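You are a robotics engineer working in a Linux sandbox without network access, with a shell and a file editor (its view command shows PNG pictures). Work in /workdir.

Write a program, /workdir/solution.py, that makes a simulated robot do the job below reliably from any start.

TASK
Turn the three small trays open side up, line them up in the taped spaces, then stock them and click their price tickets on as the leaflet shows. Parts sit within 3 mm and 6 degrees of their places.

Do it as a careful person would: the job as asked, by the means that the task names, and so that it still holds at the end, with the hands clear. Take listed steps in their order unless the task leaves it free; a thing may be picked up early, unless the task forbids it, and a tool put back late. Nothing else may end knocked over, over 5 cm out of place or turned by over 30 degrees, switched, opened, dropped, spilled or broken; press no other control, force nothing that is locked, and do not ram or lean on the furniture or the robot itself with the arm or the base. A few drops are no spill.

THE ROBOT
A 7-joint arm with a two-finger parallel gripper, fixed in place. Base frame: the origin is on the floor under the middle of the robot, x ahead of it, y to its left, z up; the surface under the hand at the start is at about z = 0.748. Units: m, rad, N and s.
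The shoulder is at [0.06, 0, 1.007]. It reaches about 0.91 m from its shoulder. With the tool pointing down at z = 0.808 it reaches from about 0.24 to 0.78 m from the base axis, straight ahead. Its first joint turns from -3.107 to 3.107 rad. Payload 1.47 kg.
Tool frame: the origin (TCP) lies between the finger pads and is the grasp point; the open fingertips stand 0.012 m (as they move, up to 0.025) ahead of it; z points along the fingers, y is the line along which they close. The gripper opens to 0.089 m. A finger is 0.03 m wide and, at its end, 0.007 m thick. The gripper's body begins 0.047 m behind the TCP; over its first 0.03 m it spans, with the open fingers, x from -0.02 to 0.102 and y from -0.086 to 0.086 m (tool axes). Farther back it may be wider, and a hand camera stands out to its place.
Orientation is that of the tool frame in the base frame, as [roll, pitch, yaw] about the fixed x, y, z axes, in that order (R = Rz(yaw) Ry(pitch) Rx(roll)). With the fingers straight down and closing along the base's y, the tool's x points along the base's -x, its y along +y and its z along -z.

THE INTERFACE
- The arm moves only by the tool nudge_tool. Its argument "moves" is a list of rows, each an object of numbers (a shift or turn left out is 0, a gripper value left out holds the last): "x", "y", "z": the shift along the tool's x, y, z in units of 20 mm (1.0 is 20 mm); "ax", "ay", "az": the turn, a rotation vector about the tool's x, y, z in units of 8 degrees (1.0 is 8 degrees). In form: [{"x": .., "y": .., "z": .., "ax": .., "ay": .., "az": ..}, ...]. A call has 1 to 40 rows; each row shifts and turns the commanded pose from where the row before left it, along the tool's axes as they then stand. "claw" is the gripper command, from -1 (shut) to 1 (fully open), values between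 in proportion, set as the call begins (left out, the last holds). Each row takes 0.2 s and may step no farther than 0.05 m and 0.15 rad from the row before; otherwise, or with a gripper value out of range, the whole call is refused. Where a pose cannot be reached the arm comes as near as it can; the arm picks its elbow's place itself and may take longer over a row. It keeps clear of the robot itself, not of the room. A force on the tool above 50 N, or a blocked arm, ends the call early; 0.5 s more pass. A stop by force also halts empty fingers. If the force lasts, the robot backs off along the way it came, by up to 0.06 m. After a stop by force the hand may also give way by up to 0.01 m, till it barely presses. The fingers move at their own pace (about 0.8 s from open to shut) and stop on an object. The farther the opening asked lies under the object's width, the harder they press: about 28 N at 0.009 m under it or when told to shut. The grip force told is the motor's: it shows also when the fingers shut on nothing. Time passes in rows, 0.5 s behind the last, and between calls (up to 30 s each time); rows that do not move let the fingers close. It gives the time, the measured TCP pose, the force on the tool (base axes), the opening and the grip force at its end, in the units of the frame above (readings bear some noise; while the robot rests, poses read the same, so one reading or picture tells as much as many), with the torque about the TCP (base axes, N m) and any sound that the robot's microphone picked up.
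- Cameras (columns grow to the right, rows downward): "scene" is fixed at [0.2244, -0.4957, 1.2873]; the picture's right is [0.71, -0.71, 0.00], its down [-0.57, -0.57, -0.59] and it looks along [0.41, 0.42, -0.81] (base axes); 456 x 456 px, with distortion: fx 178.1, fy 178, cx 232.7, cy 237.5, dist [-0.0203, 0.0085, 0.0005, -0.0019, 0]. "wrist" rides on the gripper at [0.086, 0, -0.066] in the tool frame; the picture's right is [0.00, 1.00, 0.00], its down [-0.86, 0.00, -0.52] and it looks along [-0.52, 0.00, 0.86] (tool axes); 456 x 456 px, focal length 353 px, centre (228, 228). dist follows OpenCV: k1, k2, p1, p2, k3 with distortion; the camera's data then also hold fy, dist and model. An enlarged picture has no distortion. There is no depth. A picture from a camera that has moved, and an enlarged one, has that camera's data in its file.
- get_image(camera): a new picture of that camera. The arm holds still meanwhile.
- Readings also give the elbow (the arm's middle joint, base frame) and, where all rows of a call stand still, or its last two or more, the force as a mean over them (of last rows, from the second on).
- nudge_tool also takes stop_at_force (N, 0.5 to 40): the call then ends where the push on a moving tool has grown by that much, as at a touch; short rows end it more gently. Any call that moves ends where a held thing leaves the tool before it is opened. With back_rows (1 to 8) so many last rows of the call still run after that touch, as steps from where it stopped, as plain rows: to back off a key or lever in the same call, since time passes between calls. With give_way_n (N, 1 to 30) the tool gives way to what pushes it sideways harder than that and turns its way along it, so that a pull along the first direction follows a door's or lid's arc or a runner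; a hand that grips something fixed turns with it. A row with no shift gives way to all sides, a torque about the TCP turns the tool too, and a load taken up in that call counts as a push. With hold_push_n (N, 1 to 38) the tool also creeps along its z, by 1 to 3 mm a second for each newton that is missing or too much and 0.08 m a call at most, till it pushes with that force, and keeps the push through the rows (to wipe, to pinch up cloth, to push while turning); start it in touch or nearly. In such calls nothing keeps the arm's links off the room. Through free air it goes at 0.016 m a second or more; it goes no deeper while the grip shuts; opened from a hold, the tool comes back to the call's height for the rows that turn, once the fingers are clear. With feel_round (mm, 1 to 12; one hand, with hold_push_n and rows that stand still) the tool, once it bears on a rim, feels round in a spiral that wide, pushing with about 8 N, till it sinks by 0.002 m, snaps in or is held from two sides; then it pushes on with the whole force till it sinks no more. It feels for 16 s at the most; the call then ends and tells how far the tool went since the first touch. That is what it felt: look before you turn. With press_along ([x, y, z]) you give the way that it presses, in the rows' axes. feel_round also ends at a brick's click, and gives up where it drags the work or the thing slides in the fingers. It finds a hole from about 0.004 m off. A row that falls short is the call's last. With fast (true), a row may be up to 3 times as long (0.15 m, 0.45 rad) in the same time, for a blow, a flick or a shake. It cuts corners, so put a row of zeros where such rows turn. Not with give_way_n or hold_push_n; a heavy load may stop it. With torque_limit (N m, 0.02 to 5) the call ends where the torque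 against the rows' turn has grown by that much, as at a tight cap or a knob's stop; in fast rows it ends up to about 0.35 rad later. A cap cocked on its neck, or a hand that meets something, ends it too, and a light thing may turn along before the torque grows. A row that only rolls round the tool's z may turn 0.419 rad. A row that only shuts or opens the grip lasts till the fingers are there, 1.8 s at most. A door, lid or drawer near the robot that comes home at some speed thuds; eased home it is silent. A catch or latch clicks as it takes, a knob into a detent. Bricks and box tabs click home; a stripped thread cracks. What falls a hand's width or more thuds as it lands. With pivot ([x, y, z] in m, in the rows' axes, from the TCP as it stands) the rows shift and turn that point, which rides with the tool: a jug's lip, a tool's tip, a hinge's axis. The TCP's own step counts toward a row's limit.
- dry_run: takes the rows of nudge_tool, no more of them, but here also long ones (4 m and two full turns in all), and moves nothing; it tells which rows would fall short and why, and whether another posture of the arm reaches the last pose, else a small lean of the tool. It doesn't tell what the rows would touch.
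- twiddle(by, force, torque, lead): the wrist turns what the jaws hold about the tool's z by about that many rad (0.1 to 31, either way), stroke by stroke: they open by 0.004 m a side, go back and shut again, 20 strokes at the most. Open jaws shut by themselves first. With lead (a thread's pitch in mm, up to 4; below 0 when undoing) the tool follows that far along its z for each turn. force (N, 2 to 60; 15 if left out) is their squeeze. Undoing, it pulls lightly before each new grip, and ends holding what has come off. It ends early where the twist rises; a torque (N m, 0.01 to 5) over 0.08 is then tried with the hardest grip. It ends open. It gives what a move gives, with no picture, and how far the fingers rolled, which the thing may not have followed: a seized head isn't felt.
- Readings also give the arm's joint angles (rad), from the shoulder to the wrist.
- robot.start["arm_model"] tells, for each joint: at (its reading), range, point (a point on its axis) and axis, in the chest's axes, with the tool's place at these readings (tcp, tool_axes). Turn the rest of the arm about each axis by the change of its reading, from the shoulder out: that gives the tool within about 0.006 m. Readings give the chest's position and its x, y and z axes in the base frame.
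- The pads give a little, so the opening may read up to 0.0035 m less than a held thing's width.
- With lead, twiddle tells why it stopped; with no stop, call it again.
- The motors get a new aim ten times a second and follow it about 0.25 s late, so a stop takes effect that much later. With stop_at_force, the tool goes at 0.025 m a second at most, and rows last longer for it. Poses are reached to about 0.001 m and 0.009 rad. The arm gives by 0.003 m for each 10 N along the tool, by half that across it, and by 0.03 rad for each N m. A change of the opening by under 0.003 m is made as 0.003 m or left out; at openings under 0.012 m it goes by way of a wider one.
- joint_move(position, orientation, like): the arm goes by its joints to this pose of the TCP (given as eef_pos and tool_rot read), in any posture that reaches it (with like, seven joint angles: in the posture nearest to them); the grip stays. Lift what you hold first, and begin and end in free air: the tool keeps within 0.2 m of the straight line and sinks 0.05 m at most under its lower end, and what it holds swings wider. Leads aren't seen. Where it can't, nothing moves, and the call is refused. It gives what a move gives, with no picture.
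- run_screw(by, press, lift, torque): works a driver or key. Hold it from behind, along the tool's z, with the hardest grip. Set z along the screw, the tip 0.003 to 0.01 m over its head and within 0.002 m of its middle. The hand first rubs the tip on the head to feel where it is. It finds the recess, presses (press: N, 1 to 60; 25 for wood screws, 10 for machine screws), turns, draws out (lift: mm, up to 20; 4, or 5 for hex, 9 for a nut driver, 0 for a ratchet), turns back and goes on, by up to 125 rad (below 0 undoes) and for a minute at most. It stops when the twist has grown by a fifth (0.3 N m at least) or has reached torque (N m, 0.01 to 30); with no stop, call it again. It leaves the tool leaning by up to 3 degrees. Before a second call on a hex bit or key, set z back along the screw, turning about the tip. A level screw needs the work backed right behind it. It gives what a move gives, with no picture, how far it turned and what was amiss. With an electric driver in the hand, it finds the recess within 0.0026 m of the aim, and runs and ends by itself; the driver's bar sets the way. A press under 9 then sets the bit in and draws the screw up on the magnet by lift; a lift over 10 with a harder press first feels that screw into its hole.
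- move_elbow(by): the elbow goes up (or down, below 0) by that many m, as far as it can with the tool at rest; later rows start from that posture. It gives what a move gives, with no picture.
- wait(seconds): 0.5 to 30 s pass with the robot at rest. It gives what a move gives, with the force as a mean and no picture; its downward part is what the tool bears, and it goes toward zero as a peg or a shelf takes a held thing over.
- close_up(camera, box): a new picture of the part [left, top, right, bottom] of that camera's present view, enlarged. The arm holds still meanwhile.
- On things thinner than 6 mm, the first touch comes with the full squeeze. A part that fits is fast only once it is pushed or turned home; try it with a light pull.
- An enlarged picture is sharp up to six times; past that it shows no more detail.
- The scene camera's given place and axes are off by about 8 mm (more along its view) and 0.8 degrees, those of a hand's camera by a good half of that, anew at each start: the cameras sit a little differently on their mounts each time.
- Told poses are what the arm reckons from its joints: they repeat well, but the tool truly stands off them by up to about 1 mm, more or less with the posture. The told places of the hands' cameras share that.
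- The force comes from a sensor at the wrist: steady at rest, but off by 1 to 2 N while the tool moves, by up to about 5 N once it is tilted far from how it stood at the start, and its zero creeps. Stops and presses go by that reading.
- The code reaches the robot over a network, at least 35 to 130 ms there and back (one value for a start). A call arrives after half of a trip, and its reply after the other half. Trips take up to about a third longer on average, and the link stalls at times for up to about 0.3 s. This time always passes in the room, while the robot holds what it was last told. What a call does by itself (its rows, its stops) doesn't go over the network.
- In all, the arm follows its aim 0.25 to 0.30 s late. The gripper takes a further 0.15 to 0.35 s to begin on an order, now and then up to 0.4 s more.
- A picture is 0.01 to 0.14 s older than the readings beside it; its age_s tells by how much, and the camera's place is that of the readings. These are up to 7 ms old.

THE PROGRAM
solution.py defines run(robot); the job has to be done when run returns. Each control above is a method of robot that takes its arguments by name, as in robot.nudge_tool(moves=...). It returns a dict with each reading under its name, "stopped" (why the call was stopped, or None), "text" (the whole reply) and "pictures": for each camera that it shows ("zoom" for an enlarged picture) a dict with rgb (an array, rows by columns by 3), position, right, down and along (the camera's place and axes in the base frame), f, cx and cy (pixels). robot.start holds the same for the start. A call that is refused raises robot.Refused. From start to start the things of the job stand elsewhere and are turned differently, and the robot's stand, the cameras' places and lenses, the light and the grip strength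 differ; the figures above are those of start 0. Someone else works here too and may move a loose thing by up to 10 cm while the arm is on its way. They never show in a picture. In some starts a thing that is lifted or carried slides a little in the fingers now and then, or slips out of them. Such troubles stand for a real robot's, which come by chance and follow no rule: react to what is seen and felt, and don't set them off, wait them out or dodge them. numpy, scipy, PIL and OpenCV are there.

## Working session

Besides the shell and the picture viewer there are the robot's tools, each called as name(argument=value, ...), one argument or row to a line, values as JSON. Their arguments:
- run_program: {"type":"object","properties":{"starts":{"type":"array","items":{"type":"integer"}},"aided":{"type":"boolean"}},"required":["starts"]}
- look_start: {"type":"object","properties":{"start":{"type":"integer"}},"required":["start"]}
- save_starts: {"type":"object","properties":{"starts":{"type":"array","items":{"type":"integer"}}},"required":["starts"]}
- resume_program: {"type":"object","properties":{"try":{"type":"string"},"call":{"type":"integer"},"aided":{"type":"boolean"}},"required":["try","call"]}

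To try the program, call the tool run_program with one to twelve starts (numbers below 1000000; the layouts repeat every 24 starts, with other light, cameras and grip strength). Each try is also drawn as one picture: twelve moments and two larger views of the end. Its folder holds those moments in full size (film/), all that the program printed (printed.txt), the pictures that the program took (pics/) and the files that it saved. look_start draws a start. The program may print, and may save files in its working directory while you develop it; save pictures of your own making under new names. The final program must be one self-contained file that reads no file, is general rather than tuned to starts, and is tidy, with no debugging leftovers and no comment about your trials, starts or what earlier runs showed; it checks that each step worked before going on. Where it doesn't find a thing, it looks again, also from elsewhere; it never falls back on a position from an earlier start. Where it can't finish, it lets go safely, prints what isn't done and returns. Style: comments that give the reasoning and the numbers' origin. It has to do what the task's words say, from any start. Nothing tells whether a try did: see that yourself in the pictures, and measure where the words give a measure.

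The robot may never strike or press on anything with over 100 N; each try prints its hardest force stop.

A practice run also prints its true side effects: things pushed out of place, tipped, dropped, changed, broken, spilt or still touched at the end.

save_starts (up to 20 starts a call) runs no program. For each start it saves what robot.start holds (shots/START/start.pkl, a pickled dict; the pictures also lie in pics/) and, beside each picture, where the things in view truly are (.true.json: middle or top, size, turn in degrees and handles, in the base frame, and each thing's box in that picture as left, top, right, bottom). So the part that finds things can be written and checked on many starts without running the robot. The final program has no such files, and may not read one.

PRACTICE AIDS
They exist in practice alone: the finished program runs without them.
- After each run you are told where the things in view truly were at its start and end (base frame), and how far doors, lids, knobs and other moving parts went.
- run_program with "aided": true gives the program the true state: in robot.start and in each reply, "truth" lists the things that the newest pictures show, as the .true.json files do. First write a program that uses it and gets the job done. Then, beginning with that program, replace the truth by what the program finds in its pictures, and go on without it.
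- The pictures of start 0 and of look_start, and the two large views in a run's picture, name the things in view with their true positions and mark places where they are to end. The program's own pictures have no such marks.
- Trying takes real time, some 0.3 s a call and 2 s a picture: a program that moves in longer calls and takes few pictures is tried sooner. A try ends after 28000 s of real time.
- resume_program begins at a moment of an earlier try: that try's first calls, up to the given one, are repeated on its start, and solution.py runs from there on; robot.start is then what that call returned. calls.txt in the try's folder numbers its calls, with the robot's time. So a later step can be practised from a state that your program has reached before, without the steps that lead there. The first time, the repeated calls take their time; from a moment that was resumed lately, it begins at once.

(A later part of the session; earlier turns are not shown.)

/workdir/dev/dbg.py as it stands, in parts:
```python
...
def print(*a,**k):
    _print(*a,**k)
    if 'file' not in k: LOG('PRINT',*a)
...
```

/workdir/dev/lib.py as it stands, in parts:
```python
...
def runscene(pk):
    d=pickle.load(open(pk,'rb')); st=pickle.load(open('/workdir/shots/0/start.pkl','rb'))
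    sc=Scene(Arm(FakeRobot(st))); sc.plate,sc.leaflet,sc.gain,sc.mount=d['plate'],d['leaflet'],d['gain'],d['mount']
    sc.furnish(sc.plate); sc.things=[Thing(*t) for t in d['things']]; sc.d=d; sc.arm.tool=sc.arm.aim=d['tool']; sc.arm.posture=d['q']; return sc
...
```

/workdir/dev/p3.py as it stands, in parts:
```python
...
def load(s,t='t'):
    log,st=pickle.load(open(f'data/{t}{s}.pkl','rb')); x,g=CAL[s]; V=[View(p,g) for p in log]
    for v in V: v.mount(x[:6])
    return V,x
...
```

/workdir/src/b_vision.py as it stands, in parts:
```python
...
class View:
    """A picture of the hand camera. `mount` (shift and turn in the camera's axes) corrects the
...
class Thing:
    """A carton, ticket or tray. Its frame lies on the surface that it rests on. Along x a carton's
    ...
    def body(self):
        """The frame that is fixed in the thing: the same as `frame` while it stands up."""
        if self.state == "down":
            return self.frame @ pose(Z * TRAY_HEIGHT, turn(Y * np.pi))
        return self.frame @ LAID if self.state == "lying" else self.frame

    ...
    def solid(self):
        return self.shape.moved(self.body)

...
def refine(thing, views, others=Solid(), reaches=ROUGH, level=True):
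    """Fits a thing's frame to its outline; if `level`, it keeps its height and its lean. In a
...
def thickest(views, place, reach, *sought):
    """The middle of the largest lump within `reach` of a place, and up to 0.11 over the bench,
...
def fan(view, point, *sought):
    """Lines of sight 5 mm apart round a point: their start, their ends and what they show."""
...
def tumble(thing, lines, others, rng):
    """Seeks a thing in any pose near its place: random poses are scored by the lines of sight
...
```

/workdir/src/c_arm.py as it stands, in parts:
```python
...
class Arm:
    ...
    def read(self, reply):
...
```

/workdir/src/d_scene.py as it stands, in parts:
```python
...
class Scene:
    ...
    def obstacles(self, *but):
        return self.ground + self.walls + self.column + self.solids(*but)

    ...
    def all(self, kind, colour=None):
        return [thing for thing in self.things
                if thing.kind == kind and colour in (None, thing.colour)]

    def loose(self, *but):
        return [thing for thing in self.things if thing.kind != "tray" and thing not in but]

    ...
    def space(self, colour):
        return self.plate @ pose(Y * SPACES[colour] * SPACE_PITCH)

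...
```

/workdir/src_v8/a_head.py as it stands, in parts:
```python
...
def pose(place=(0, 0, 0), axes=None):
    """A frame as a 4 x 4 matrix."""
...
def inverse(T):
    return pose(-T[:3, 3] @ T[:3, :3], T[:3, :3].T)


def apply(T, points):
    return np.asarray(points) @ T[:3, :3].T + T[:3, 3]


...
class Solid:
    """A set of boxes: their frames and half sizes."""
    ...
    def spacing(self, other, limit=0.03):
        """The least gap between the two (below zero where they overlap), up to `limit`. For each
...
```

```bash
cd /workdir; cat src/f_trays.py src/h_tickets.py
```

```text
# ----------------------------------------------------------------------------------- the trays

# An upturned tray stands on its handles, so its long rims are 14 mm off the plate. One finger goes
# under the far rim and levers it up while the studs hold the near rim; the other finger then shuts
# on the wall, and the hand swings the tray over.
STAGE_X = STUD_X + 0.094            # the tray's middle for that: its rim 9 mm from the studs
RIM_DEPTH = 0.022                   # how far the fingers reach over the rim
# The tray's angle, the hand's pitch (degrees), and how far the finger has been pushed in.
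LEVER = ((5, 50, 0.002), (10, 48, 0.004), (15, 46, 0.008), (22, 43, 0.016), (30, 39, 0.022),
         (40, 34, 0.025), (50, 30, 0.025))
# The hand then shuts in steps: its opening, and how much nearer the rim comes as the tray rears up.
SHUT = ((0.062, 0.010), (0.036, 0.020))
WALL = 0.004                        # the opening that is shut on the wall, rim and all
# As steep as leaves the upper finger 4 mm over the tray: the hand then clears the cartons behind.
HOOK_PITCH, HOOK_HEIGHT = 51, 0.0078
CLEAR = 0.010                       # under a tray that is swung over; it may hang 5 mm low


def see_tray(scene, colour):
    """Looks at the tray of that space from above. If it doesn't show well there, it is sought
    from three sides, and then looked at where it is."""
    tray = scene.all("tray", colour)[0]
    for distance in (0.38, 0.46):
        views = [scene.view(tray.place + 0.01 * X, 0.33)]
        found = refine(tray, views, reaches=FINE)
        if found.quality < 0.85:
            found = find_tray(views, tray.place, 0.1)
        if not found or found.quality < 0.8:
            views += [scene.view(tray.place, distance, leaned(Z, side * DEG, 15 * DEG))
                      for side in (90, 200, 340)]
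            found = find_tray(views, tray.place, 0.12)
        if found:
            moved, frame = apart(found.frame, tray.frame), facing(found.frame, scene.plate)
            tray = scene.renew(tray, replace(found, colour=colour, frame=frame))
            LOG('seen', colour, tray.state, (inverse(scene.space(colour)) @ tray.frame)[:3, 3] * 1e3, wrap(yaw_of(tray.frame) - yaw_of(scene.plate), np.pi) / DEG, tray.quality, len(views), np.arccos(tray.frame[2, 2]) / DEG)
            if moved < 0.04:
                break
    if not found:
        raise Trouble(f"the tray of the {colour} space isn't to be seen")
    scene.notice(views[0])
    return tray


def approach(scene, plans, *but):
    """A plan is a path for the tool, and the hand's opening at each of its poses. Takes the hand
    to the start of the first plan that is clear, and gives its path. If loose things are in the
    way of all, one of them is set aside."""
    blocked = None
    for path, gaps in plans:
        swept = sum((hand(gap).moved(T) for T, gap in zip(path, gaps)), Solid())
        postures = scene.postures_along(path)
        if postures is not None and swept.spacing(scene.obstacles(*but, *scene.loose())) > 0.001:
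            if swept.spacing(scene.obstacles(*but)) > 0.001:
                scene.travel(path[0], postures[0])
                scene.arm.grip(gaps[0])
                return path
            blocked = blocked or swept
    if blocked:
        make_room(scene, blocked, 0.002)
    raise Trouble("something was in the hand's way" if blocked else "the tray can't be reached")


def hanging(scene, tray):
    """The end (1 or -1) of an upturned tray whose handle has dropped off the plate, or 0."""
    return next((end for end in (1, -1)
                 if apply(tray.frame, Y * end * TRAY_RIM[1])[2] < scene.plate[2, 3] - 0.006), 0)


def lift_handle(scene, tray, end):
    """Gets a dropped handle back on the plate. The fingertips press the tray's end against the
    plate's, and take it up by their friction; at the top it slides in."""
    arm, gap, plans = scene.arm, 0.040, []
    inward = -end * unit(tray.frame[:3, 1] * (1, 1, 0))
    along = np.cross(inward, Z)
    wall = apply(tray.frame, (0, end * 0.1050, TRAY_HEIGHT - 0.024))      # halfway up
    for lean, side in product((0, 10 * DEG, 20 * DEG), (1, -1)):      # leaning, it reaches farther
        upright = tool_pose(wall - inward * FINGER_HALF + Z * fingertip(gap), side * along, -Z)
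        start = shifted(about(wall, -along * lean) @ upright, -0.008 * inward)
        plans.append(([shifted(start, 0.08 * Z), start, shifted(start, 0.09 * inward + 0.02 * Z)],
                      [gap] * 3))
    _, start, _ = approach(scene, plans, *scene.all("tray"))
    if arm.slide(start, step=0.005, stop_at_force=5):
        raise Trouble("the fingers met something beside the tray")
    caught = arm.slide(shifted(start, 0.09 * inward), step=0.002, stop_at_force=4)
    DBG(scene, 'against')
    if caught:
        # The wall leans by 14 degrees; going up at 20 keeps the pressure on.
        top = shifted(arm.tool, 0.022 * Z + 0.009 * inward)
        arm.slide(shifted(arm.tool, 0.001 * inward), top, step=0.002, pressing=True)
        DBG(scene, 'up')
        arm.slide(shifted(top, 0.03 * inward), step=0.003, stop_at_force=6)
        DBG(scene, 'in')
    x, y, _ = tray.place + (arm.tool - start)[:3, 3] - 0.008 * inward
    scene.renew(tray, replace(tray, frame=flat(x, y, scene.plate[2, 3], yaw_of(tray.frame))))
    arm.slide(shifted(arm.tool, 0.07 * Z - 0.01 * inward))


def drag_tray(scene, tray, goal):
    """Presses both open fingertips on an upturned tray and slides it. They hold better on the
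    plastic than the tray does on the plate, but creep, so the slide is quick and a little long."""
    way, angle = (goal - tray.frame)[:3, 3], wrap(yaw_of(goal) - yaw_of(tray.frame))
    more = 0.06 * angle + np.clip(angle, -1.5 * DEG, 1.5 * DEG)
    beyond, plans = shifted(goal, 0.03 * way) @ spun(Z * more), []
    for side in (1, -1):
        touch = tool_pose(Z * (TRAY_HEIGHT + fingertip(OPEN)), -side * Y, -Z)
        start, end = tray.frame @ touch, beyond @ touch
        plans.append(([shifted(start, 0.07 * Z), start, end, shifted(end, 0.07 * Z)], [OPEN] * 4))
    _, start, end, _ = approach(scene, plans, *scene.all("tray"))
    scene.renew(tray, replace(tray, frame=goal))
    press_and_slide(scene.arm, start, end, 6)


def at_rim(frame, point, pitch, gap, camera, depth=0.0):
    """The tool pointing back over a tray and down by `pitch` degrees, with the lower pad's face
    on a point (in the tray's frame) and its tip `depth` past it."""
    z = -np.cos(pitch * DEG) * X - np.sin(pitch * DEG) * Z
    up = np.cross(Y, z)
    return frame @ tool_pose(point + up * gap / 2 - z * (fingertip(gap) - depth), camera * up, z)


def raised_rim(degrees):
    """The far rim of an upturned tray at that angle. The tray first tips over the ends of its
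    handles, 22 mm from its middle, and from 14 degrees on over the near rim."""
    half, lean = TRAY_RIM[0], turn(-Y * degrees * DEG)
    if degrees < 14:
        return lean @ (half + 0.022, 0, HANDLE) - 0.022 * X
    return lean @ (2 * half, 0, 0) - (half + 0.0015) * X


def flip_plan(start, goal, aside, back, camera):
    """The hand's way for turning a tray over, taking its rim at `aside` from the middle. A tray
    that slips while it is on edge topples toward the bench's front, only 65 mm from the studs. So
    it is drawn `back` from there before it leaves the plate, and then swung down round its foot,
    just over the plate."""
    start, goal = start @ pose(aside * Y), goal @ pose(aside * Y)
    tip = np.array([TRAY_RIM[0] + 0.004, 0, HOOK_HEIGHT])
    path = [at_rim(start, tip + by, HOOK_PITCH + steeper, OPEN, camera)
            for by, steeper in ((0.08 * Z, 8), (0, 0), (-0.011 * X, 0))]
    for angle, pitch, push in LEVER:
        rim = raised_rim(angle) - push * X
        path.append(at_rim(start, rim, pitch, OPEN, camera, 0.011))
    gaps = [OPEN] * len(path) + [gap for gap, _ in SHUT] + [WALL] * 7
    path += [at_rim(start, rim - nearer * X, pitch, gap, camera, 0.011) for gap, nearer in SHUT]
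    drawn = shifted(path[-1], back * goal[:3, 0])
    lifted = shifted(drawn, 0.020 * Z)      # 5 mm more than lets the tray swing through upright
    # The tray hangs nearly level when the hand is 8 degrees past upright.
    level = at_rim(np.eye(4), np.array([-0.072, 0, 0.047]), 98, WALL, camera, RIM_DEPTH)
    parts, tipped = np.linspace(1, 0, 5), Y * (98 - pitch) * DEG
    swing = [goal @ about(TRAY_BASE[0] * X, part * tipped) @ level for part in parts]
    short = (lifted - swing[0])[:3, 3] * (1, 1, 0)
    swing = [shifted(T, part ** 3 * short + CLEAR * Z) for T, part in zip(swing, parts)]
    return path + [drawn, lifted, *swing[1:], goal @ level], gaps


def flip_tray(scene, tray, goal):
    """Turns an upturned tray over, drawing it as far back as the arm reaches. Where the middle of
    its rim is out of reach, the rim is taken nearer by, but still opposite the studs."""
    arm, asides = scene.arm, (0, -0.02 * np.sign(tray.place[1]))
    plans = (flip_plan(tray.frame, goal, *choice)
             for choice in product(asides, np.linspace(0.1, 0, 11), (1, -1)))
    *path, down = approach(scene, plans, tray)
    (_, hook, under, *lever, half_shut, shut, drawn, lifted), swing = path[:-4], path[-4:]
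    arm.slide(shifted(hook, 0.012 * Z), step=0.02)
    if arm.slide(hook, step=0.003, stop_at_force=6) and apart(arm.tool, hook) > 0.003:
        raise Trouble("the finger met something beside the tray")
    arm.slide(under, step=0.003)
    arm.slide(*lever, step=0.006)
    DBG(scene, 'levered')
    for (gap, _), T in zip(SHUT, (half_shut, shut)):
        arm.slide(T, step=0.005, claw=arm.claw(gap))
    arm.grip(0)
    # The tray is jammed till it has been lifted. As it snaps flat between the pads, the robot may
    # take it for lost and stop; the opening tells whether it is.
    for T in (drawn, lifted):
        with suppress(Trouble):
            arm.slide(T, step=0.006)
        DBG(scene, 'drawn')
    arm.slide(lifted, step=0.004)
    DBG(scene, 'lifted')
    if not holds(arm, WALL + 0.001):
        raise Trouble("the tray's wall isn't between the fingers")
    arm.slide(*swing, step=0.012)
    DBG(scene, 'above')
    arm.slide(shifted(down, -0.004 * Z), step=0.002, stop_at_force=3)
    DBG(scene, 'down')
    arm.grip(0.016)
    scene.renew(tray, replace(tray, state="up", frame=goal))
    arm.slide(arm.aim @ pose(-0.07 * Z), step=0.015)


def shift_tray(scene, tray, goal):
    """Pinches a long wall of an upright tray and slides it. An empty one that stands far off is
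    lifted, as the studs or the plate's edge may be in its way."""
    arm, opening, plans = scene.arm, 0.018, []
    lift = 0.035 * Z * (not scene.inside(tray) and not near(tray.frame, goal, 0.025, 20))
    for y, half, camera in product((0, 0.03, -0.03), (spun(Z * np.pi), np.eye(4)), (1, -1)):
        rim = np.array([-0.0778, y, 0.047])     # the wall's top, just inside the rim's bead
        wall = at_rim(half, rim, 90 + TRAY_LEAN / DEG, WALL, camera, RIM_DEPTH)
        start, end, back = tray.frame @ wall, goal @ wall, pose(-0.07 * Z)
        path = [start @ back, start, shifted(start, lift), shifted(end, lift), end, end @ back]
        plans.append((path, [opening] * 6))
    _, start, *way, end, away = approach(scene, plans, tray)
    arm.slide(start @ pose(-0.032 * Z))
    if arm.slide(start, step=0.004, stop_at_force=4):
        raise Trouble("the fingers met something at the tray's wall")
    arm.grip(0)
    DBG(scene, 'pinched')
    if not arm.holding:
        arm.grip(opening)
        raise Trouble("the fingers missed the tray's wall")
    if arm.slide(*way if lift.any() else (), end, step=0.003, stop_at_force=12):
        raise Trouble("the tray is caught on something")
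    DBG(scene, 'shifted')
    arm.grip(opening)
    scene.renew(tray, replace(tray, frame=goal))
    arm.slide(away, step=0.015)


def stage(scene, colour):
    """Where an upturned tray is turned over; the outer ones stand 10 mm aside to make room."""
    return scene.space(colour) @ pose((STAGE_X, 0.010 * SPACES[colour], 0))


def stage_tray(scene, colour):
    for degrees in (3, 3, 3, 5, 5, 5):
        tray = see_tray(scene, colour)
        if tray.state == "up" or near(tray.frame, stage(scene, colour), 0.0013 * degrees, degrees):
            return tray
        if hanging(scene, tray):
            lift_handle(scene, tray, hanging(scene, tray))
        else:
            drag_tray(scene, tray, stage(scene, colour))
    raise Trouble("the tray doesn't slide to where it is to be turned")


def turn_tray(scene, colour):
    for _ in range(3):
        tray = stage_tray(scene, colour)
        if tray.state == "up":
            return
        flip_tray(scene, tray, scene.space(colour))
    raise Trouble("the tray doesn't turn over")


def line_up_tray(scene, colour, allowed=0.0016):
    """The tray has to be within 3 mm, and pictures are true to about half a millimetre."""
    for allowed in (allowed, allowed, 0.0022, 0.0024, 0.0024):
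        tray = see_tray(scene, colour)
        if tray.state == "down":
            turn_tray(scene, colour)
        elif near(tray.frame, scene.space(colour), allowed, 1.2):
            return
        else:
            shift_tray(scene, tray, scene.space(colour))
    raise Trouble("the tray doesn't come to its space")


# --------------------------------------------------------------------------------- the tickets

# A lying ticket is taken by its ends and stood up on the bench, then taken by the faces of its
# card and pressed on the studs. Its label is on the +x side of its body.
SKIM = 0.0015       # how near a fingertip's corner comes to the bench
FINGER_HALF = 0.015


def pressing_grips():
    """By the card's faces, with the fingertips on the foot: they can't slip under the push."""
    return pinch(0, CARD, Z * (FOOT_HEIGHT + 0.0008), X, -Z)


def raising_grips():
    """By the ends, from a slant, so that the hand leans the other way once the ticket stands. One
    corner of the fingertips skims the bench before, the other one after."""
    grips = []
    for tilt in (60, 52, 44, 36, 28):
        turned = turn(-Y * (np.pi / 2 + LYING - tilt * DEG))
        z, edge = turned @ -Z, turned @ X * FINGER_HALF
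        height = SKIM + edge[2]
        lying_up = LAID[2, :3]
        x = (SKIM - LAID[2, 3] - lying_up @ (edge + height * Z)) / lying_up[0]
        grips += pinch(abs(tilt - 50) / 16, TICKET_LENGTH, np.array([x, 0, height]), Y, z)
    return grips


def standing_grips():
    """By the ends or across the card, low down; the higher ones are for tight places."""
    grips = []
    for tilt, higher in product(np.arange(-60, 61, 15) * DEG, (0, 0.028)):
        cost, low = abs(tilt) * 2 + 100 * higher, SKIM + FINGER_HALF * abs(np.sin(tilt))
        grips += pinch(cost + 1, TICKET_LENGTH, Z * (low + higher), Y, turn(Y * tilt) @ -Z)
        for y in (0, 0.02, -0.02):
            tip = np.array([0, y, max(FOOT_HEIGHT + low, higher + 0.010)])
            grips += pinch(cost + 50 * abs(y), CARD, tip, X, turn(X * tilt) @ -Z)
    return grips


def lying_grips():
    """By the ends, or else across the foot."""
    grips = []
    for tilt in np.arange(-60, 61, 15) * DEG:
        cost, corner = abs(tilt) * 2, FINGER_HALF * abs(np.sin(tilt))
        z = turn(Y * tilt) @ -Z @ LAID[:3, :3]
        for shift in (0, 0.008, 0.016, 0.024):
            # Unshifted, the fingertips' lower corner goes under the foot.
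            tip = (shift - 0.017 - 0.012 * np.sign(tilt) * np.cos(tilt), 0, SKIM + corner)
            grips += pinch(cost + 100 * shift, TICKET_LENGTH, apply(inverse(LAID), tip), Y, z)
        for y, clear in product((0, 0.02, -0.02), (SKIM, 2 * SKIM)):
            tip = np.array([-CARD / 2 - clear - corner, y, FOOT_HEIGHT / 2])
            grips += pinch(cost + 1000 * clear + 50 * abs(y), FOOT_HEIGHT, tip, Z,
                           turn(Z * tilt) @ X)
    return grips


def standing_goals(scene, ticket):
    """On a free spot. It may be let go leaning: it falls back on its foot from up to 30 degrees."""
    edge = X * FOOT_WIDTH / 2
    return [Goal(goal.cost + lean / 10, goal.thing, goal.body @ about(edge, Y * lean * DEG))
            for goal in free_goals(scene, ticket, "up") for lean in (0, 7, 14)]


def studs(scene, colour):
    """The frame of a ticket that is clicked on, with its label to the shopper."""
    return scene.space(colour) @ flat(STUD_X, 0, 0, np.pi)


def see_ticket(scene, colour):
    """Finds a ticket and examines it, which tells how it lies or which way it faces."""
    def known():
        return max(scene.all("ticket", colour), key=lambda ticket: ticket.quality, default=None)

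    if not scene.search(colour, known):
        raise Trouble(f"the {colour} ticket isn't to be found")
    place = known().place
    scene.look(place, 0.28)
    ticket = known() and scene.examine(colour, known().place, known())
    if not ticket or ticket.kind != "ticket":
        scene.look(place, 0.45)
        raise Trouble(f"the {colour} ticket isn't where it was")
    for double in set(scene.all("ticket", colour)) - {ticket}:      # there is only one
        scene.renew(double, None)
    return ticket


def stand_ticket(scene, ticket):
    """Stands a ticket where it can be taken by its faces. If one move can't do that, it is first
    laid where and how the hand can stand it up."""
    can_press = can_take(scene, pressing_grips(), ticket)
    can_raise = can_take(scene, raising_grips(), ticket)
    plan = partial(plan_move, scene, ticket)
    if ticket.state == "up":
        move = plan(standing_grips(), free_goals(scene, ticket, "up"), can_press)
    else:
        move = (plan(raising_grips(), standing_goals(scene, ticket), can_press)
                or plan(lying_grips(), free_goals(scene, ticket, "lying"), can_raise))
    advance(scene, ticket, move)


def push_on(arm, seat, free):
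    """Pushes the held ticket down, 4 N harder with each step, until it snaps (at about 22 N). The
    aim yields to side forces, so the studs' chamfers lead it. Gives whether it is on the studs:
    there it sinks to 1.2 mm over its seat, while on top of them it stays at 7 mm."""
    for _ in range(20):
        push, entered = arm.force - free, (arm.tool - seat)[2, 3] < 0.0035
        LOG('press', (arm.tool - seat)[:3, 3] * 1e3, arm.force, arm.heard)
        if push[2] > (33 if entered else 10):
            break
        last = arm.heard == "snap"
        arm.slide(shifted(arm.aim, push * (1.2e-4, 1.2e-4, 0) - 0.0015 * Z), pressing=True)
        if last:
            break
    return entered


def feel_seat(arm, seat):
    """The tool's pose with the held ticket on its studs, allowing for how far that has slid down
    in the fingers. Set down 8 mm aside, the ticket touches the studs' tops 7 mm over its seat."""
    aside = seat @ pose(0.008 * X)
    arm.slide(shifted(aside, 0.025 * Z))
    if not arm.slide(shifted(aside, 0.002 * Z), step=0.002, stop_at_force=3) or not arm.holding:
        raise Trouble("the ticket hasn't touched its studs")
    LOG('feel', (arm.tool - seat)[:3, 3] * 1e3, arm.force)
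    seat = shifted(seat, Z * ((arm.tool - seat)[2, 3] - 0.007))
    arm.slide(shifted(aside, 0.025 * Z), shifted(seat, 0.045 * Z))
    return seat


def click(scene, move):
    """Presses the held ticket on its studs, and tries it with a pull of 4 to 8 N (it comes off at
    17 N). Its place in the hand is less sure along the card than across."""
    arm = scene.arm
    seat = feel_seat(arm, move.put.path[-1])
    for along, across in ((0, 0), (2, 0), (-2, 0), (0, 2), (0, -2), (4, 0), (-4, 0)):
        above = shifted(seat @ pose((along / 1000, across / 1000, 0)), (STUD_HEIGHT + 0.003) * Z)
        if arm.slide(above, step=0.005, stop_at_force=6):
            raise Trouble(f"the {move.thing} has slid in the fingers")
        free = arm.force
        arm.slide(shifted(above, -0.005 * Z), step=0.002, stop_at_force=8)
        if push_on(arm, seat, free):
            break
        arm.slide(shifted(arm.tool, 0.004 * Z), pressing=True)
    else:
        raise Trouble(f"the {move.thing} doesn't find its studs")
    seated = arm.tool
    arm.slide(seated, shifted(seated, 0.003 * Z), step=0.005, pressing=True)
    LOG('pull', (seated - seat)[:3, 3] * 1e3, (arm.tool - seated)[:3, 3] * 1e3, arm.force, arm.heard)
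    if (arm.tool - seated)[2, 3] > 0.001:
        raise Trouble(f"the {move.thing} hasn't clicked on")
    arm.slide(seated)
    let_go(scene, move)
    scene.clicked.add(move.thing.colour)


def fit_ticket(scene, colour):
    seat = studs(scene, colour)
    for _ in range(10):
        clear_up(scene)
        ticket = see_ticket(scene, colour)
        if ticket.state == "askew":
            continue
        if (colour in scene.clicked and ticket.state == "up" and near(ticket.frame, seat, 0.003, 3)
                and same_way(ticket.frame, seat)):
            return
        scene.clicked.discard(colour)
        seated = replace(ticket, state="up", frame=seat)
        if any(thing.solid.spacing(seated.solid) < 0.02 for thing in scene.loose(ticket)):
            make_room(scene, seated.solid, 0.02, ticket)
            continue
        goal = Goal(0, seated, seat)
        move = ticket.state == "up" and plan_move(scene, ticket, pressing_grips(), [goal])
        if move:
            carry(scene, move, click)
        else:
            stand_ticket(scene, ticket)
    raise Trouble(f"the {colour} ticket doesn't come on its studs")
```

```bash
cd /workdir; cat tmp/v9.py; cat dev/lib.py | head -60; grep -n "tumbled\|examine\|seen\|STEP\|Trying" runs/065_start55/log.txt | sed -n 60,130p | cut -c1-200
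```

```text
exec(open('dev/lib.py').read())
for f in sys.argv[1:]:
    d=pickle.load(open(f,'rb')); sc=runscene(f)
    V=[View(v,Solid(*v['screen']),sc.gain,sc.mount) for v in d['views']]
    it=iter(V+V[3:]); Scene.view=lambda *a: next(it)
    g=d['guess'] and Thing(*d['guess']); sc.things+=[g] if g else []
    t=sc.examine(d['colour'],d['place'],g)
    print(f[5:],t and f'{t.kind} {t.state} {t.quality:.2f} {np.round(apply(inverse(sc.plate),t.centre)*1e3).astype(int).tolist()} {np.degrees(np.arccos(t.body[2,2])):.0f}')
import glob,pickle,time,sys
for f in sorted(glob.glob('/workdir/src/*.py')): exec(compile(open(f).read(),f,'exec'))
np.set_printoptions(precision=2,suppress=True,linewidth=200)
CAL=pickle.load(open('/workdir/data/cal.pkl','rb'))
def loadv(s,t='t',cal=True):
    log,st=pickle.load(open(f'/workdir/data/{t}{s}.pkl','rb')); x,g=CAL[s]; V=[]
    if not cal: g=white_balance(log[1:4])
    for p in log: V.append(View(p,fingers(OPEN).moved(pose(p['p'],p['R'])),g,x[:6]*cal))
    return V,flat(x[6],x[7],x[9],x[8]),st
def overlay(v,things,k=2):
    im=cv2.resize(np.clip(v.rgb*(0.5+0.5*v.clear[...,None]),0,255).astype('u1'),None,fx=k,fy=k,interpolation=cv2.INTER_CUBIC)
    for t in things:
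        if v.pixel(t.place)<=0.05/v.focal: continue
        for u in v.project(t.outline(v)[0])*k: cv2.circle(im,(int(u[0]),int(u[1])),1,(255,0,0),-1)
        u=v.project(t.place)*k; cv2.putText(im,f'{t.kind[0]}{t.state[0]}{t.quality:.2f}',(int(u[0])-25,int(u[1])),0,.5,(255,0,255),2)
        if t.state=='lying': cv2.line(im,tuple(map(int,u)),tuple(map(int,v.project(t.place+0.03*t.frame[:3,0])*k)),(0,0,0),2)
    return im
def show(ims,cols,f='/workdir/tmp/a.png'):
    ims=list(ims)
    while len(ims)%cols: ims.append(ims[0]*0)
    cv2.imwrite(f,np.vstack([np.hstack(ims[i:i+cols]) for i in range(0,len(ims),cols)])[...,::-1])

class FakeRobot:
    class Refused(Exception): pass
    def __init__(s,st): s.start=st
def offline(s):
    V,pl,st=loadv(s); p2,m,L=pickle.load(open('/workdir/data/cal2.pkl','rb'))[s]
    sc=Scene(Arm(FakeRobot(st))); sc.plate=p2; sc.leaflet=L; sc.mount=m; sc.furnish(p2)
    for v in V: v.remount(m)
    return sc,V
def pack(T): return [(t.kind,t.colour,t.state,t.frame,t.quality) for t in T]
def loaded(s):
    sc,V=offline(s); sc.things=[Thing(*t) for t in pickle.load(open('/workdir/data/things.pkl','rb'))[s]]; return sc
import json,os

def runscene(pk):
    d=pickle.load(open(pk,'rb')); st=pickle.load(open('/workdir/shots/0/start.pkl','rb'))
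    sc=Scene(Arm(FakeRobot(st))); sc.plate,sc.leaflet,sc.gain,sc.mount=d['plate'],d['leaflet'],d['gain'],d['mount']
    sc.furnish(sc.plate); sc.things=[Thing(*t) for t in d['things']]; sc.d=d; sc.arm.tool=sc.arm.aim=d['tool']; sc.arm.posture=d['q']; return sc
def runview(sc,png,gap=OPEN):
    j=json.load(open(png[:-4]+'.json')); p={k:np.array(j[k]) for k in ('position','right','down','along','f','cx','cy')}; p['rgb']=cv2.imread(png)[...,::-1]
    up=-p['down']; z=np.cos(CAMERA_TILT)*p['along']+np.sin(CAMERA_TILT)*up; T=tool_pose(p['position'],p['right'],z)@pose(-CAMERA)
    return View(p,fingers(gap).moved(T),sc.gain,sc.mount)
import glob,json
def picof(pk):
    """the wrist picture that belongs to a notice pickle"""
    d=pickle.load(open(pk,'rb')); eye=apply(d['tool'],CAMERA); run=os.path.dirname(pk); n=int(pk[-8:-4])
    fs=sorted(glob.glob(run+'/pics/*_wrist.json'),key=lambda f:int(os.path.basename(f).split('_')[0]))[1:]
    ns=[int(l.split()[0]) for l in open(run+'/calls.txt') if 'get_image' in l][-len(fs):]
    c=[(np.linalg.norm(np.array(json.load(open(f))['position'])-eye),f,k) for f,k in zip(fs,ns)]
    c=[(abs(k-n),f) for e,f,k in c if e<min(x[0] for x in c)+1e-3]
    return min(c)[1][:-5]+'.png'
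def LOG(*a): pass
def SHOW(*a): pass
def KEEP(*a): pass
def DBG(*a): pass
121:[612 t863 cpu58] examine green None [] [116.  110.   19.7]
122:[621 t876 cpu60] tumbled [('c', 0.92), ('c', 0.92), ('c', 0.92), ('c', 0.92), ('c', 0.92)] [0.92, 0.92, 0.92, 0.94, 0.92]
123:[655 t920 cpu61] examine green None [] [  0. 238.  40.]
124:[664 t932 cpu64] tumbled [('c', 0.83), ('c', 0.82), ('c', 0.81), ('c', 0.81), ('c', 0.81)] [0.93, 0.93, 0.9, 0.89, 0.89]
125:[710 t988 cpu67] PRINT Trying to stock the green cartons: a green carton isn't to be found.
126:[712 t992 cpu67] STEP stock the green cartons
127:[724 t1008 cpu67] examine blue carton [1.0] [203.5 367.8 -16. ]
129:[724 t1008 cpu67] examined blue carton up 1.0 [203.5 367.8 -16. ] z [0. 0. 1.] x [-1.  0.  0.]
130:[734 t1020 cpu67] examine yellow carton [1.0] [210.  -51.8 -16. ]
132:[734 t1020 cpu67] examined yellow carton up 1.0 [209.8 -52.  -16. ] z [0. 0. 1.] x [ 1.  -0.1  0. ]
133:[737 t1023 cpu67] seen green up [-0.1 -0.4  0. ] 0.01 0.96 1 0.0
135:[752 t1041 cpu68] examine green None [] [  0. 238.  40.]
136:[761 t1053 cpu71] tumbled [('c', 0.91), ('c', 0.9), ('c', 0.89), ('c', 0.89), ('c', 0.89)] [0.9, 0.9, 0.85, 0.9, 0.91]
137:[771 t1067 cpu71] examine green None [] [ 93.9 115.6  19.7]
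138:[779 t1078 cpu73] tumbled [('c', 0.93), ('c', 0.93), ('c', 0.93), ('c', 0.92), ('c', 0.92)] [0.91, 0.91, 0.91, 0.9, 0.9]
139:[840 t1157 cpu77] examine green None [] [  0. 238.  40.]
140:[849 t1170 cpu79] tumbled [('c', 0.82), ('c', 0.82), ('c', 0.81), ('c', 0.81), ('c', 0.8)] [0.92, 0.93, 0.88, 0.92, 0.88]
141:[885 t1217 cpu81] examine green None [] [135.3 103.5  19.7]
142:[894 t1229 cpu83] tumbled [('c', 0.92), ('c', 0.92), ('c', 0.92), ('c', 0.92), ('c', 0.92)] [0.91, 0.93, 0.92, 0.91, 0.91]
143:[917 t1258 cpu84] PRINT Trying to stock the green cartons: a green carton isn't to be found.
144:[919 t1262 cpu84] STEP stock the green cartons
145:[931 t1278 cpu85] examine blue carton [1.0] [196.7 257.2 -16. ]
147:[931 t1278 cpu85] examined blue carton up 1.0 [197.1 256.6 -16. ] z [0. 0. 1.] x [ 1.  -0.3  0. ]
148:[944 t1299 cpu85] examine blue carton [1.0] [203.4 367.7 -16. ]
150:[944 t1299 cpu85] examined blue carton up 1.0 [203.4 368.  -16. ] z [0. 0. 1.] x [-1.  0.  0.]
151:[948 t1304 cpu85] seen green up [-0.2 -0.4  0. ] 0.01 0.96 1 0.0
153:[963 t1323 cpu86] examine green None [] [  0. 238.  40.]
154:[973 t1338 cpu89] tumbled [('c', 0.8), ('c', 0.8), ('c', 0.8), ('c', 0.79), ('c', 0.79)] [0.94, 0.94, 0.89, 0.9, 0.91]
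155:[985 t1355 cpu89] examine green None [] [ 96.6 116.6  19.7]
156:[993 t1365 cpu91] tumbled [('c', 0.93), ('c', 0.92), ('c', 0.92), ('c', 0.92), ('c', 0.92)] [0.88, 0.88, 0.88, 0.88, 0.88]
157:[1053 t1440 cpu95] examine green None [] [  0. 238.  40.]
158:[1063 t1453 cpu97] tumbled [('c', 0.87), ('c', 0.85), ('c', 0.85), ('c', 0.85), ('c', 0.85)] [0.92, 0.83, 0.7, 0.83, 0.78]
159:[1099 t1501 cpu100] examine green None [] [119.3 108.5  19.7]
160:[1105 t1508 cpu102] tumbled [('c', 0.92), ('c', 0.92), ('c', 0.92), ('c', 0.92), ('c', 0.92)] [0.95, 0.93, 0.92, 0.92, 0.92]
161:[1137 t1547 cpu104] examine green None [] [ 185.1 -476.3   19.7]
162:[1145 t1557 cpu106] tumbled [('c', -0.8), ('c', -0.8), ('c', -0.88), ('c', -0.88), ('c', -0.88)] []
163:[1145 t1557 cpu106] PRINT Trying to stock the green cartons: a green carton isn't to be found.
164:[1147 t1563 cpu106] STEP stock the green cartons
165:[1159 t1579 cpu106] examine blue carton [0.99] [196.7 257.  -16. ]
167:[1159 t1579 cpu106] examined blue carton up 0.99 [197.3 256.8 -16. ] z [0. 0. 1.] x [ 1.  -0.3  0. ]
168:[1172 t1599 cpu106] examine blue carton [0.99] [203.3 367.7 -16. ]
170:[1172 t1599 cpu106] examined blue carton up 0.99 [203.3 367.9 -16. ] z [0. 0. 1.] x [-1.  0.  0.]
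171:[1182 t1611 cpu107] examine yellow carton [1.0] [209.9 -51.7 -16. ]
173:[1182 t1611 cpu107] examined yellow carton up 1.0 [209.8 -52.1 -16. ] z [0. 0. 1.] x [ 1.  -0.1  0. ]
174:[1186 t1616 cpu107] seen green up [-0.4 -0.3  0. ] 0.06 0.97 1 0.0
176:[1204 t1642 cpu108] examine green None [] [  0. 238.  40.]
177:[1216 t1660 cpu111] tumbled [('c', 0.85), ('c', 0.84), ('c', 0.84), ('c', 0.84), ('c', 0.84)] [0.89, 0.87, 0.87, 0.87, 0.87]
178:[1230 t1681 cpu111] examine green None [] [ 95.1 115.   19.7]
179:[1241 t1697 cpu114] tumbled [('c', 0.91), ('c', 0.91), ('c', 0.91), ('c', 0.91), ('c', 0.91)] [0.9, 0.95, 0.9, 0.9, 0.9]
180:[1300 t1768 cpu118] examine green None [] [  0. 238.  40.]
181:[1309 t1780 cpu120] tumbled [('c', 0.89), ('c', 0.89), ('c', 0.89), ('c', 0.89), ('c', 0.88)] [0.84, 0.71, 0.84, 0.83, 0.74]
182:[1369 t1861 cpu124] examine green None [] [ 184.8 -476.2   19.7]
183:[1377 t1871 cpu125] tumbled [('c', -0.26), ('c', -0.38), ('c', -0.38), ('c', -0.51), ('c', -0.67)] []
184:[1377 t1871 cpu125] PRINT Trying to stock the green cartons: a green carton isn't to be found.
185:[1379 t1876 cpu125] STEP stock the green cartons
186:[1391 t1893 cpu126] examine green carton [0.97] [ -0.3 241.9   3. ]
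188:[1391 t1893 cpu126] examined green carton up 0.97 [ -0.  238.9   3. ] z [0. 0. 1.] x [ 1. -0.  0.]
189:[1403 t1908 cpu126] examine blue carton [1.0] [203.5 367.9 -16. ]
191:[1403 t1908 cpu126] examined blue carton up 1.0 [203.4 367.9 -16. ] z [0. 0. 1.] x [-1.  0.  0.]
192:[1408 t1915 cpu126] seen green up [ 0.2 -0.4  0. ] 0.03 0.98 1 0.0
194:[1421 t1930 cpu127] examine green None [] [  0. 238.  40.]
195:[1429 t1939 cpu129] tumbled [('c', 0.78), ('c', 0.78), ('c', 0.78), ('c', 0.78), ('c', 0.77)] [0.84, 0.92, 0.85, 0.85, 0.86]
196:[1443 t1960 cpu129] examine green None [] [ 92.7 115.6  19.7]
197:[1453 t1973 cpu131] tumbled [('c', 0.92), ('c', 0.92), ('c', 0.92), ('c', 0.92), ('c', 0.92)] [0.9, 0.9, 0.9, 0.95, 0.9]
198:[1482 t2012 cpu134] examine green None [] [132.1 132.9  19.7]
199:[1492 t2026 cpu136] tumbled [('c', 0.93), ('c', 0.93), ('c', 0.92), ('c', 0.92), ('c', 0.92)] [0.9, 0.91, 0.89, 0.9, 0.95]
200:[1508 t2049 cpu136] examine green None [] [116.7 110.3  19.7]
201:[1519 t2065 cpu138] tumbled [('c', 0.92), ('c', 0.91), ('c', 0.91), ('c', 0.91), ('c', 0.91)] [0.9, 0.9, 0.9, 0.96, 0.91]
202:[1558 t2118 cpu140] examine green None [] [  0. 238.  40.]
203:[1567 t2130 cpu142] tumbled [('c', 0.89), ('c', 0.88), ('c', 0.88), ('c', 0.88), ('c', 0.87)] [0.91, 0.91, 0.92, 0.91, 0.85]
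204:[1628 t2209 cpu146] examine green None [] [ 184.7 -476.7   19.7]
```

```bash
cd /workdir; cat dev/x24.py; cat dev/build.sh; ls runs/065_start56 | grep "^n.*pkl" | tail -5
```

```text
# test harness: lets things fall on the way
_travel=Scene.travel
DROPS={'n':0}
def travel(self,T,posture,load=None):
    a=self.arm
    if 'rng' not in DROPS: DROPS['rng']=np.random.default_rng(int(abs(a.robot.start['joint angles'][0])*1e4+abs(a.robot.start['pictures']['wrist']['rgb'].sum())%1000)+SEED)
    rng=DROPS['rng']
    if STATE.get('t',0)>3000: raise SystemExit
    if load and self.taken:
        kind=self.taken.kind; goal=apply(inverse(self.plate),T[:3,3])
        if goal[0]<0.09 and abs(goal[1])<0.4 and DROPS.get(kind,0)<3 and rng.random()<(0.2 if kind=='carton' else 0.6):
            stops=next(self.routes(a.posture,posture,hand(round(a.gap,3))+load,straight=True),None)
            if stops is not None:
                qs=np.vstack([np.linspace(p,q,5)[1:] for p,q in zip([a.posture]+stops,stops)]); poses=a.model.forward(qs)[0]
                x=apply(inverse(self.plate),poses[:,:3,3])[:,0]; ok=np.nonzero(x<0.15)[0]
                i=rng.choice(ok); way=list(poses[3:i:4])+[poses[i]]
                if True:
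                    _travel(self,poses[i],qs[i],load); DROPS[kind]=DROPS.get(kind,0)+1
                    LOG('INJECT',str(self.taken),apply(inverse(self.plate),a.tool[:3,3])*1e3)
                    a.grip(min(OPEN,a.gap+0.02)); raise Trouble('injected drop')
    return _travel(self,T,posture,load)
Scene.travel=travel
_run2=run
def run(robot):
    try: _run2(robot)
    except SystemExit: print('time is up')
SEED=3
#!/bin/bash
# usage: build.sh [experiment.py]
cd /workdir; cat src/*.py dev/dbg.py $@ > solution.py; python -c "import ast;ast.parse(open('solution.py').read())"
n1603.pkl
n1623.pkl
n1644.pkl
n1663.pkl
n1679.pkl
```

```bash
cd /workdir; cat > tmp/w1.py <<'E'
exec(open('dev/lib.py').read())
for f in sys.argv[1:]:
    d=pickle.load(open(f,'rb')); sc=runscene(f)
    V=[View(v,Solid(*v['screen']),sc.gain,sc.mount) for v in d['views']]
    colour,place=d['colour'],d['place']
    known = sum((thing.solid for thing in sc.loose() if thing.colour == colour), Solid())
    others=sc.obstacles(); middle=thickest(V,place,0.028,colour,known,others)
    lines=[fan(v,middle,colour,known,others) for v in V]
    th=Thing('carton',colour,'askew',pose(middle),among=known)
    found=tumble(th,lines,others,sc.rng)[:3]
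    for s,t in found:
        fit=refine(t,V,others,level=False)
        print(f[-9:],round(s,2),round(fit.quality,2),np.round(apply(inverse(sc.plate),fit.centre)*1e3),fit.body[2,:3],[(str(o),round(fit.solid.spacing(o.solid)*1e3,1)) for o in sc.things if fit.solid.spacing(o.solid)<0.005],'ground',round(fit.solid.spacing(sc.ground)*1e3,1))
    print([(t.colour,np.round((inverse(sc.space(t.colour))@t.frame)[:3,3]*1e3,1)) for t in sc.all('tray')])
E
python tmp/w1.py runs/065_start55/e0235.pkl runs/065_start55/e0286.pkl; grep -n "class Thing" -A75 src/b_vision.py
```

```text
e0235.pkl 0.91 0.86 [102. 116.  21.] [-0.01 -0.    1.  ] [('yellow tray', np.float64(-13.8)), ('green tray', np.float64(-6.2)), ('green carton', np.float64(4.2))] ground 0.8
e0235.pkl 0.91 0.86 [102. 116.  21.] [-0.01 -0.    1.  ] [('yellow tray', np.float64(-13.8)), ('green tray', np.float64(-6.2)), ('green carton', np.float64(4.2))] ground 0.8
e0235.pkl 0.91 0.86 [102. 116.  21.] [-0.01 -0.    1.  ] [('yellow tray', np.float64(-13.8)), ('green tray', np.float64(-6.2)), ('green carton', np.float64(4.2))] ground 0.8
[('yellow', array([-0.4,  0. ,  0. ])), ('blue', array([-0.7,  0.1,  0. ])), ('green', array([0.1, 0.1, 0. ]))]
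e0286.pkl 0.92 0.84 [103. 116.  21.] [-0.02 -0.    1.  ] [('yellow tray', np.float64(-12.8)), ('green tray', np.float64(-6.1)), ('green carton', np.float64(2.7))] ground 0.7
e0286.pkl 0.92 0.85 [103. 116.  21.] [-0.02 -0.    1.  ] [('yellow tray', np.float64(-12.9)), ('green tray', np.float64(-6.1)), ('green carton', np.float64(2.8))] ground 0.7
e0286.pkl 0.92 0.84 [103. 116.  21.] [-0.02 -0.    1.  ] [('yellow tray', np.float64(-12.9)), ('green tray', np.float64(-6.1)), ('green carton', np.float64(2.8))] ground 0.7
[('yellow', array([-0.4,  0. ,  0. ])), ('blue', array([-0.7,  0.1,  0. ])), ('green', array([0.1, 0.1, 0. ]))]
161:class Thing:
162-    """A carton, ticket or tray. Its frame lies on the surface that it rests on. Along x a carton's
163-    print reads, a standing ticket's label faces, and a lying ticket's card points."""
164-    kind: str
165-    colour: str
166-    state: str          # "up" as it is to end, "lying" (a ticket), "down" (a tray), or "askew"
167-    frame: np.ndarray   # if askew, the body's frame
168-    quality: float = 0.0
169-    new: bool = False   # it has turned up, or been touched or let fall, and may lie anyhow
170-    among: Solid = Solid()      # things of its own colour, against which its outline doesn't show
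171-
172-    def __str__(self):
173-        return f"{self.colour} {self.kind}"
174-
175-    @property
176-    def place(self):
177-        return self.frame[:3, 3]
178-
179-    @property
180-    def body(self):
181-        """The frame that is fixed in the thing: the same as `frame` while it stands up."""
182-        if self.state == "down":
183-            return self.frame @ pose(Z * TRAY_HEIGHT, turn(Y * np.pi))
184-        return self.frame @ LAID if self.state == "lying" else self.frame
185-
186-    @property
187-    def middle(self):
188-        """In the body's frame."""
189-        return np.vstack(self.shape.corners()).max(0) * Z / 2
190-
191-    @property
192-    def centre(self):
193-        """The middle, in the base frame."""
194-        return apply(self.body, self.middle)
195-
196-    @cached_property
197-    def shape(self):
198-        """In the body's frame."""
199-        if self.kind != "carton":
200-            return TICKET if self.kind == "ticket" else TRAY_WALLS
201-        length, width, height = CARTON[self.colour]
202-        return Solid.of(((-length / 2, -width / 2, 0), (length / 2, width / 2, height)))
203-
204-    @cached_property
205-    def solid(self):
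206-        return self.shape.moved(self.body)
207-
208-    def parts(self):
209-        """Convex parts, each as points."""
210-        return [apply(self.body, TRAY_HULL)] if self.kind == "tray" else self.solid.corners()
211-
212-    def outline(self, view):
213-        """Points on the outline as that view sees it, 3 px apart, with their edges' directions
214-        and outward directions."""
215-        found = []
216-        for points in self.parts():
217-            uv = np.clip(view.project(points), -2000, 2000)
218-            ring = cv2.convexHull(uv.astype(np.float32), returnPoints=False).ravel()
219-            ends = np.roll(ring, -1)
220-            marks = np.r_[0, np.cumsum(np.linalg.norm(uv[ends] - uv[ring], axis=1))]
221-            edge, part = np.divmod(np.interp(np.arange(1.5, marks[-1], 3), marks,
222-                                             np.arange(len(marks))), 1)
223-            start, way = points[ring][np.int32(edge)], (points[ends] - points[ring])[np.int32(edge)]
224-            at = start + part[:, None] * way
225-            found.append(np.stack([at, unit(way), unit(at - points.mean(0))], 1))
226-        at, along, outward = np.vstack(found).transpose(1, 0, 2)
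227-        if self.kind == "tray":         # the hull leaves the handles out
228-            x, y, z = np.abs(apply(inverse(self.body), at)).T
229-            keep = (x > 0.048) | (y < 0.08) | (z < 0.03)
230-        else:                           # a ticket's foot and card also lie against each other
231-            normal = unit(np.cross(at - view.eye, along))
232-            beside = at + 0.0003 * normal * np.sign((normal * outward).sum(1))[:, None]
233-            keep = ~(self.solid + self.among).hides(view.eye, beside + 0.5 * (beside - view.eye))
234-        return at[keep], along[keep], outward[keep]
235-
236-
```

```bash
cd /workdir; sed -n 1,160p src/b_vision.py
```

```text
# ------------------------------------------------------------------------------------ seeing

def sample(image, uv):
    """The image's values at pixel places (a pixel's middle is at +0.5); NaN outside."""
    uv = (uv - 0.5).astype(np.float32)
    return cv2.remap(image, uv[..., 0], uv[..., 1], cv2.INTER_LINEAR, borderValue=(np.nan,) * 3)


def ramp(value, low, high):
    return np.clip((value - low) / (high - low), 0, 1)


def mean_of(values, axis=0):
    """The mean of the values that aren't NaN; 0 where there are none."""
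    return np.nansum(values, axis) / np.maximum(np.isfinite(values).sum(axis), 1)


def slope(values, blur=4):
    """The change for each pixel along profiles that are sampled every quarter pixel."""
    return 4 * gaussian_filter1d(values, blur, axis=1, order=1, mode="nearest", truncate=2.5)


def disc(radius):
    return cv2.getStructuringElement(cv2.MORPH_ELLIPSE, (2 * max(round(radius), 1) + 1,) * 2)


class View:
    """A picture of the hand camera. `mount` (shift and turn in the camera's axes) corrects the
    camera's told place, `gain` its colour cast; `screen` is a solid that hides what is behind."""

    def __init__(self, picture, screen, gain, mount):
        self.rgb = (picture["rgb"] * gain).astype(np.float32)
        axes = np.column_stack([picture[k] for k in ("right", "down", "along")])
        self.told = pose(picture["position"], Rotation.from_matrix(axes).as_matrix())
        self.focal, self.centre = picture["f"], np.array([picture["cx"], picture["cy"]])
        self.screen = screen
        self.remount(mount)

    def remount(self, mount):
        self.frame = self.told @ pose(mount[:3], turn(mount[3:]))
        self.eye = self.frame[:3, 3]

    def project(self, points):
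        d = (points - self.eye) @ self.frame[:3, :3]
        return self.centre + self.focal * d[..., :2] / np.maximum(d[..., 2:], 0.005)

    def off_line(self, points, uv, normals):
        """By how many pixels the points miss the lines through `uv`."""
        return ((self.project(points) - uv) * normals).sum(1)

    def on_level(self, uv, z):
        way = self.frame[:3, :3] @ np.r_[(uv - self.centre) / self.focal, 1]
        return self.eye + way * (z - self.eye[2]) / min(way[2], -0.01)

    def pixel(self, point):
        """A pixel's size at that point."""
        return max((point - self.eye) @ self.frame[:3, 2], 0.05) / self.focal

    def draw(self, parts, size=None, origin=0, shrink=1):
        """The outline of convex parts (each an array of points), filled."""
        mask = np.zeros(size or self.rgb.shape[:2], np.uint8)
        for points in parts:
            uv = np.clip((self.project(points) - origin) / shrink - 0.5, -2000, 2000)
            cv2.fillConvexPoly(mask, cv2.convexHull(np.int32(np.round(uv * 8))), 1, shift=3)
        return mask

    @cached_property
    def clear(self):
        """1 where the screen doesn't hide the view; 4 px are added for the blur."""
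        return 1 - cv2.dilate(self.draw(self.screen.corners()), disc(4)).astype(np.float32)

    def at(self, image, points):
        """An image's values at a 2D array of points; NaN where they can't be seen."""
        uv = self.project(points)
        return np.where(sample(self.clear, uv) > 0.5, sample(image, uv), np.nan)

    @cached_property
    def masks(self):
        """How surely each pixel belongs to a kind of surface, from 0 to 1. The measures are
        ratios, so shade doesn't matter. The bench reads up to 0.14 as yellow and the plate up
        to 0.17 as blue; the parts read 0.5 or more, and about 0.3 under a lamp's sheen."""
        soft = cv2.GaussianBlur(self.rgb, (0, 0), 0.8)
        (r, g, b), bright = soft.transpose(2, 0, 1), soft.max(2) + 15
        green = ramp((g - np.maximum(r, b)) / bright, 0.06, 0.22)
        yellow = ramp((g - b - np.abs(r - 1.08 * g)) / bright, 0.18, 0.34) * (1 - green)
        blue = ramp((b - g) / bright, 0.19, 0.31) * (b > r)
        pale = ramp(soft.min(2) / bright, 0.72, 0.82)
        return {"green": green, "yellow": yellow, "blue": blue, "pale": pale,
                "bench": ramp((r - b) / bright, 0.04, 0.20)}

    @cached_property
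    def patches(self):
        """The masks of the parts' colours with the print filled in: holes of up to 25 cm2,
        unless the bench shows through them."""
        area = self.pixel(self.on_level(self.centre, PLATE_TOP)) ** 2
        patches = {}
        for colour in SPACES:
            mask = np.uint8(self.masks[colour] > 0.5)
            rings, tree = cv2.findContours(mask, cv2.RETR_CCOMP, cv2.CHAIN_APPROX_SIMPLE)
            holes = [ring for i, ring in enumerate(rings)
                     if tree[0, i, 3] >= 0 and cv2.contourArea(ring) * area < 0.0025]
            filled = cv2.drawContours(np.zeros_like(mask), holes, -1, 1, -1)
            patches[colour] = np.maximum(self.masks[colour], filled * (self.masks["bench"] < 0.9))
        return patches

    def across(self, image, points, along, outward, reach):
        """Profiles of an image across edges, in steps of a quarter pixel, `reach` pixels to both
        sides. Gives the profiles, their pixel places and the edges' normals in the picture."""
        uv = self.project(points)
        normal = unit(self.project(points + 1e-3 * along) - uv)[:, ::-1] * (1, -1)
        side = ((self.project(points + 1e-3 * outward) - uv) * normal).sum(1)
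        normal *= np.where(side < 0, -1, 1)[:, None]
        steps = np.arange(-round(4 * reach), round(4 * reach) + 1) / 4
        places = uv[:, None] + steps[:, None] * normal[:, None]
        values = sample(image, places)
        values[~(sample(self.clear, places) > 0.5)] = np.nan
        return values, places, normal


# A ticket in its body's frame: on the underside of its foot, with z up the card.
TICKET = Solid.of(((-FOOT_WIDTH / 2, -TICKET_LENGTH / 2, 0),
                   (FOOT_WIDTH / 2, TICKET_LENGTH / 2, FOOT_HEIGHT)),
                  ((-CARD / 2, -TICKET_LENGTH / 2, FOOT_HEIGHT),
                   (CARD / 2, TICKET_LENGTH / 2, TICKET_HEIGHT)))
LAID = pose((-TICKET_HEIGHT / 2, 0, FOOT_WIDTH / 2 * np.cos(LYING) + FOOT_HEIGHT * np.sin(LYING)),
            turn(Y * (np.pi / 2 + LYING)))


def tray_hull():
    """Points on an upright tray's outside: rounded rectangles at the rim and round the fillet."""
    rings = [(*TRAY_RIM, TRAY_HEIGHT - HANDLE - down) for down in (0.001, 0.003)]
    for angle in np.linspace(0, np.pi / 2, 4):
        rings.append((*(np.array(TRAY_BASE) - TRAY_FILLET * (1 - np.cos(angle))),
                      TRAY_FILLET * (1 - np.sin(angle))))
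    angles = np.repeat(np.arange(4), 8) * np.pi / 2 + np.tile(np.linspace(0, np.pi / 2, 8), 4)
    arc = np.c_[np.cos(angles), np.sin(angles)]
    corner = np.repeat([(1, 1), (-1, 1), (-1, -1), (1, -1)], 8, axis=0)
    return np.vstack([np.c_[corner * (a - r, b - r) + r * arc, np.full(32, z)]
                      for a, b, r, z in rings])


def tray_walls():
    """An upright tray as boxes: its floor, its handles, and eight leaning walls (four of them for
    the corners) that are as thick as the rim."""
    (a, b, r), rim = TRAY_RIM, TRAY_HEIGHT - HANDLE
    solid = Solid.of(((-0.055, -0.085, 0), (0.055, 0.085, TRAY_FLOOR)),
                     *[((-0.045, end * (b - 0.005), rim), (0.045, end * b, TRAY_HEIGHT))
                       for end in (-1, 1)])
    for angle in np.arange(8) * np.pi / 4:
        x, y, _ = np.sign(heading(angle).round(3))
        half = r * np.tan(np.pi / 8) + (a - r) * (x == 0) + (b - r) * (y == 0)
        top = flat(x * (a - r), y * (b - r), rim, angle) @ pose(r * X, turn(Y * TRAY_LEAN))
        solid += Solid.of(((-0.006, -half, -rim), (0, half, 0))).moved(top)
    return solid


TRAY_HULL, TRAY_WALLS = tray_hull(), tray_walls()


@dataclass(eq=False)
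```

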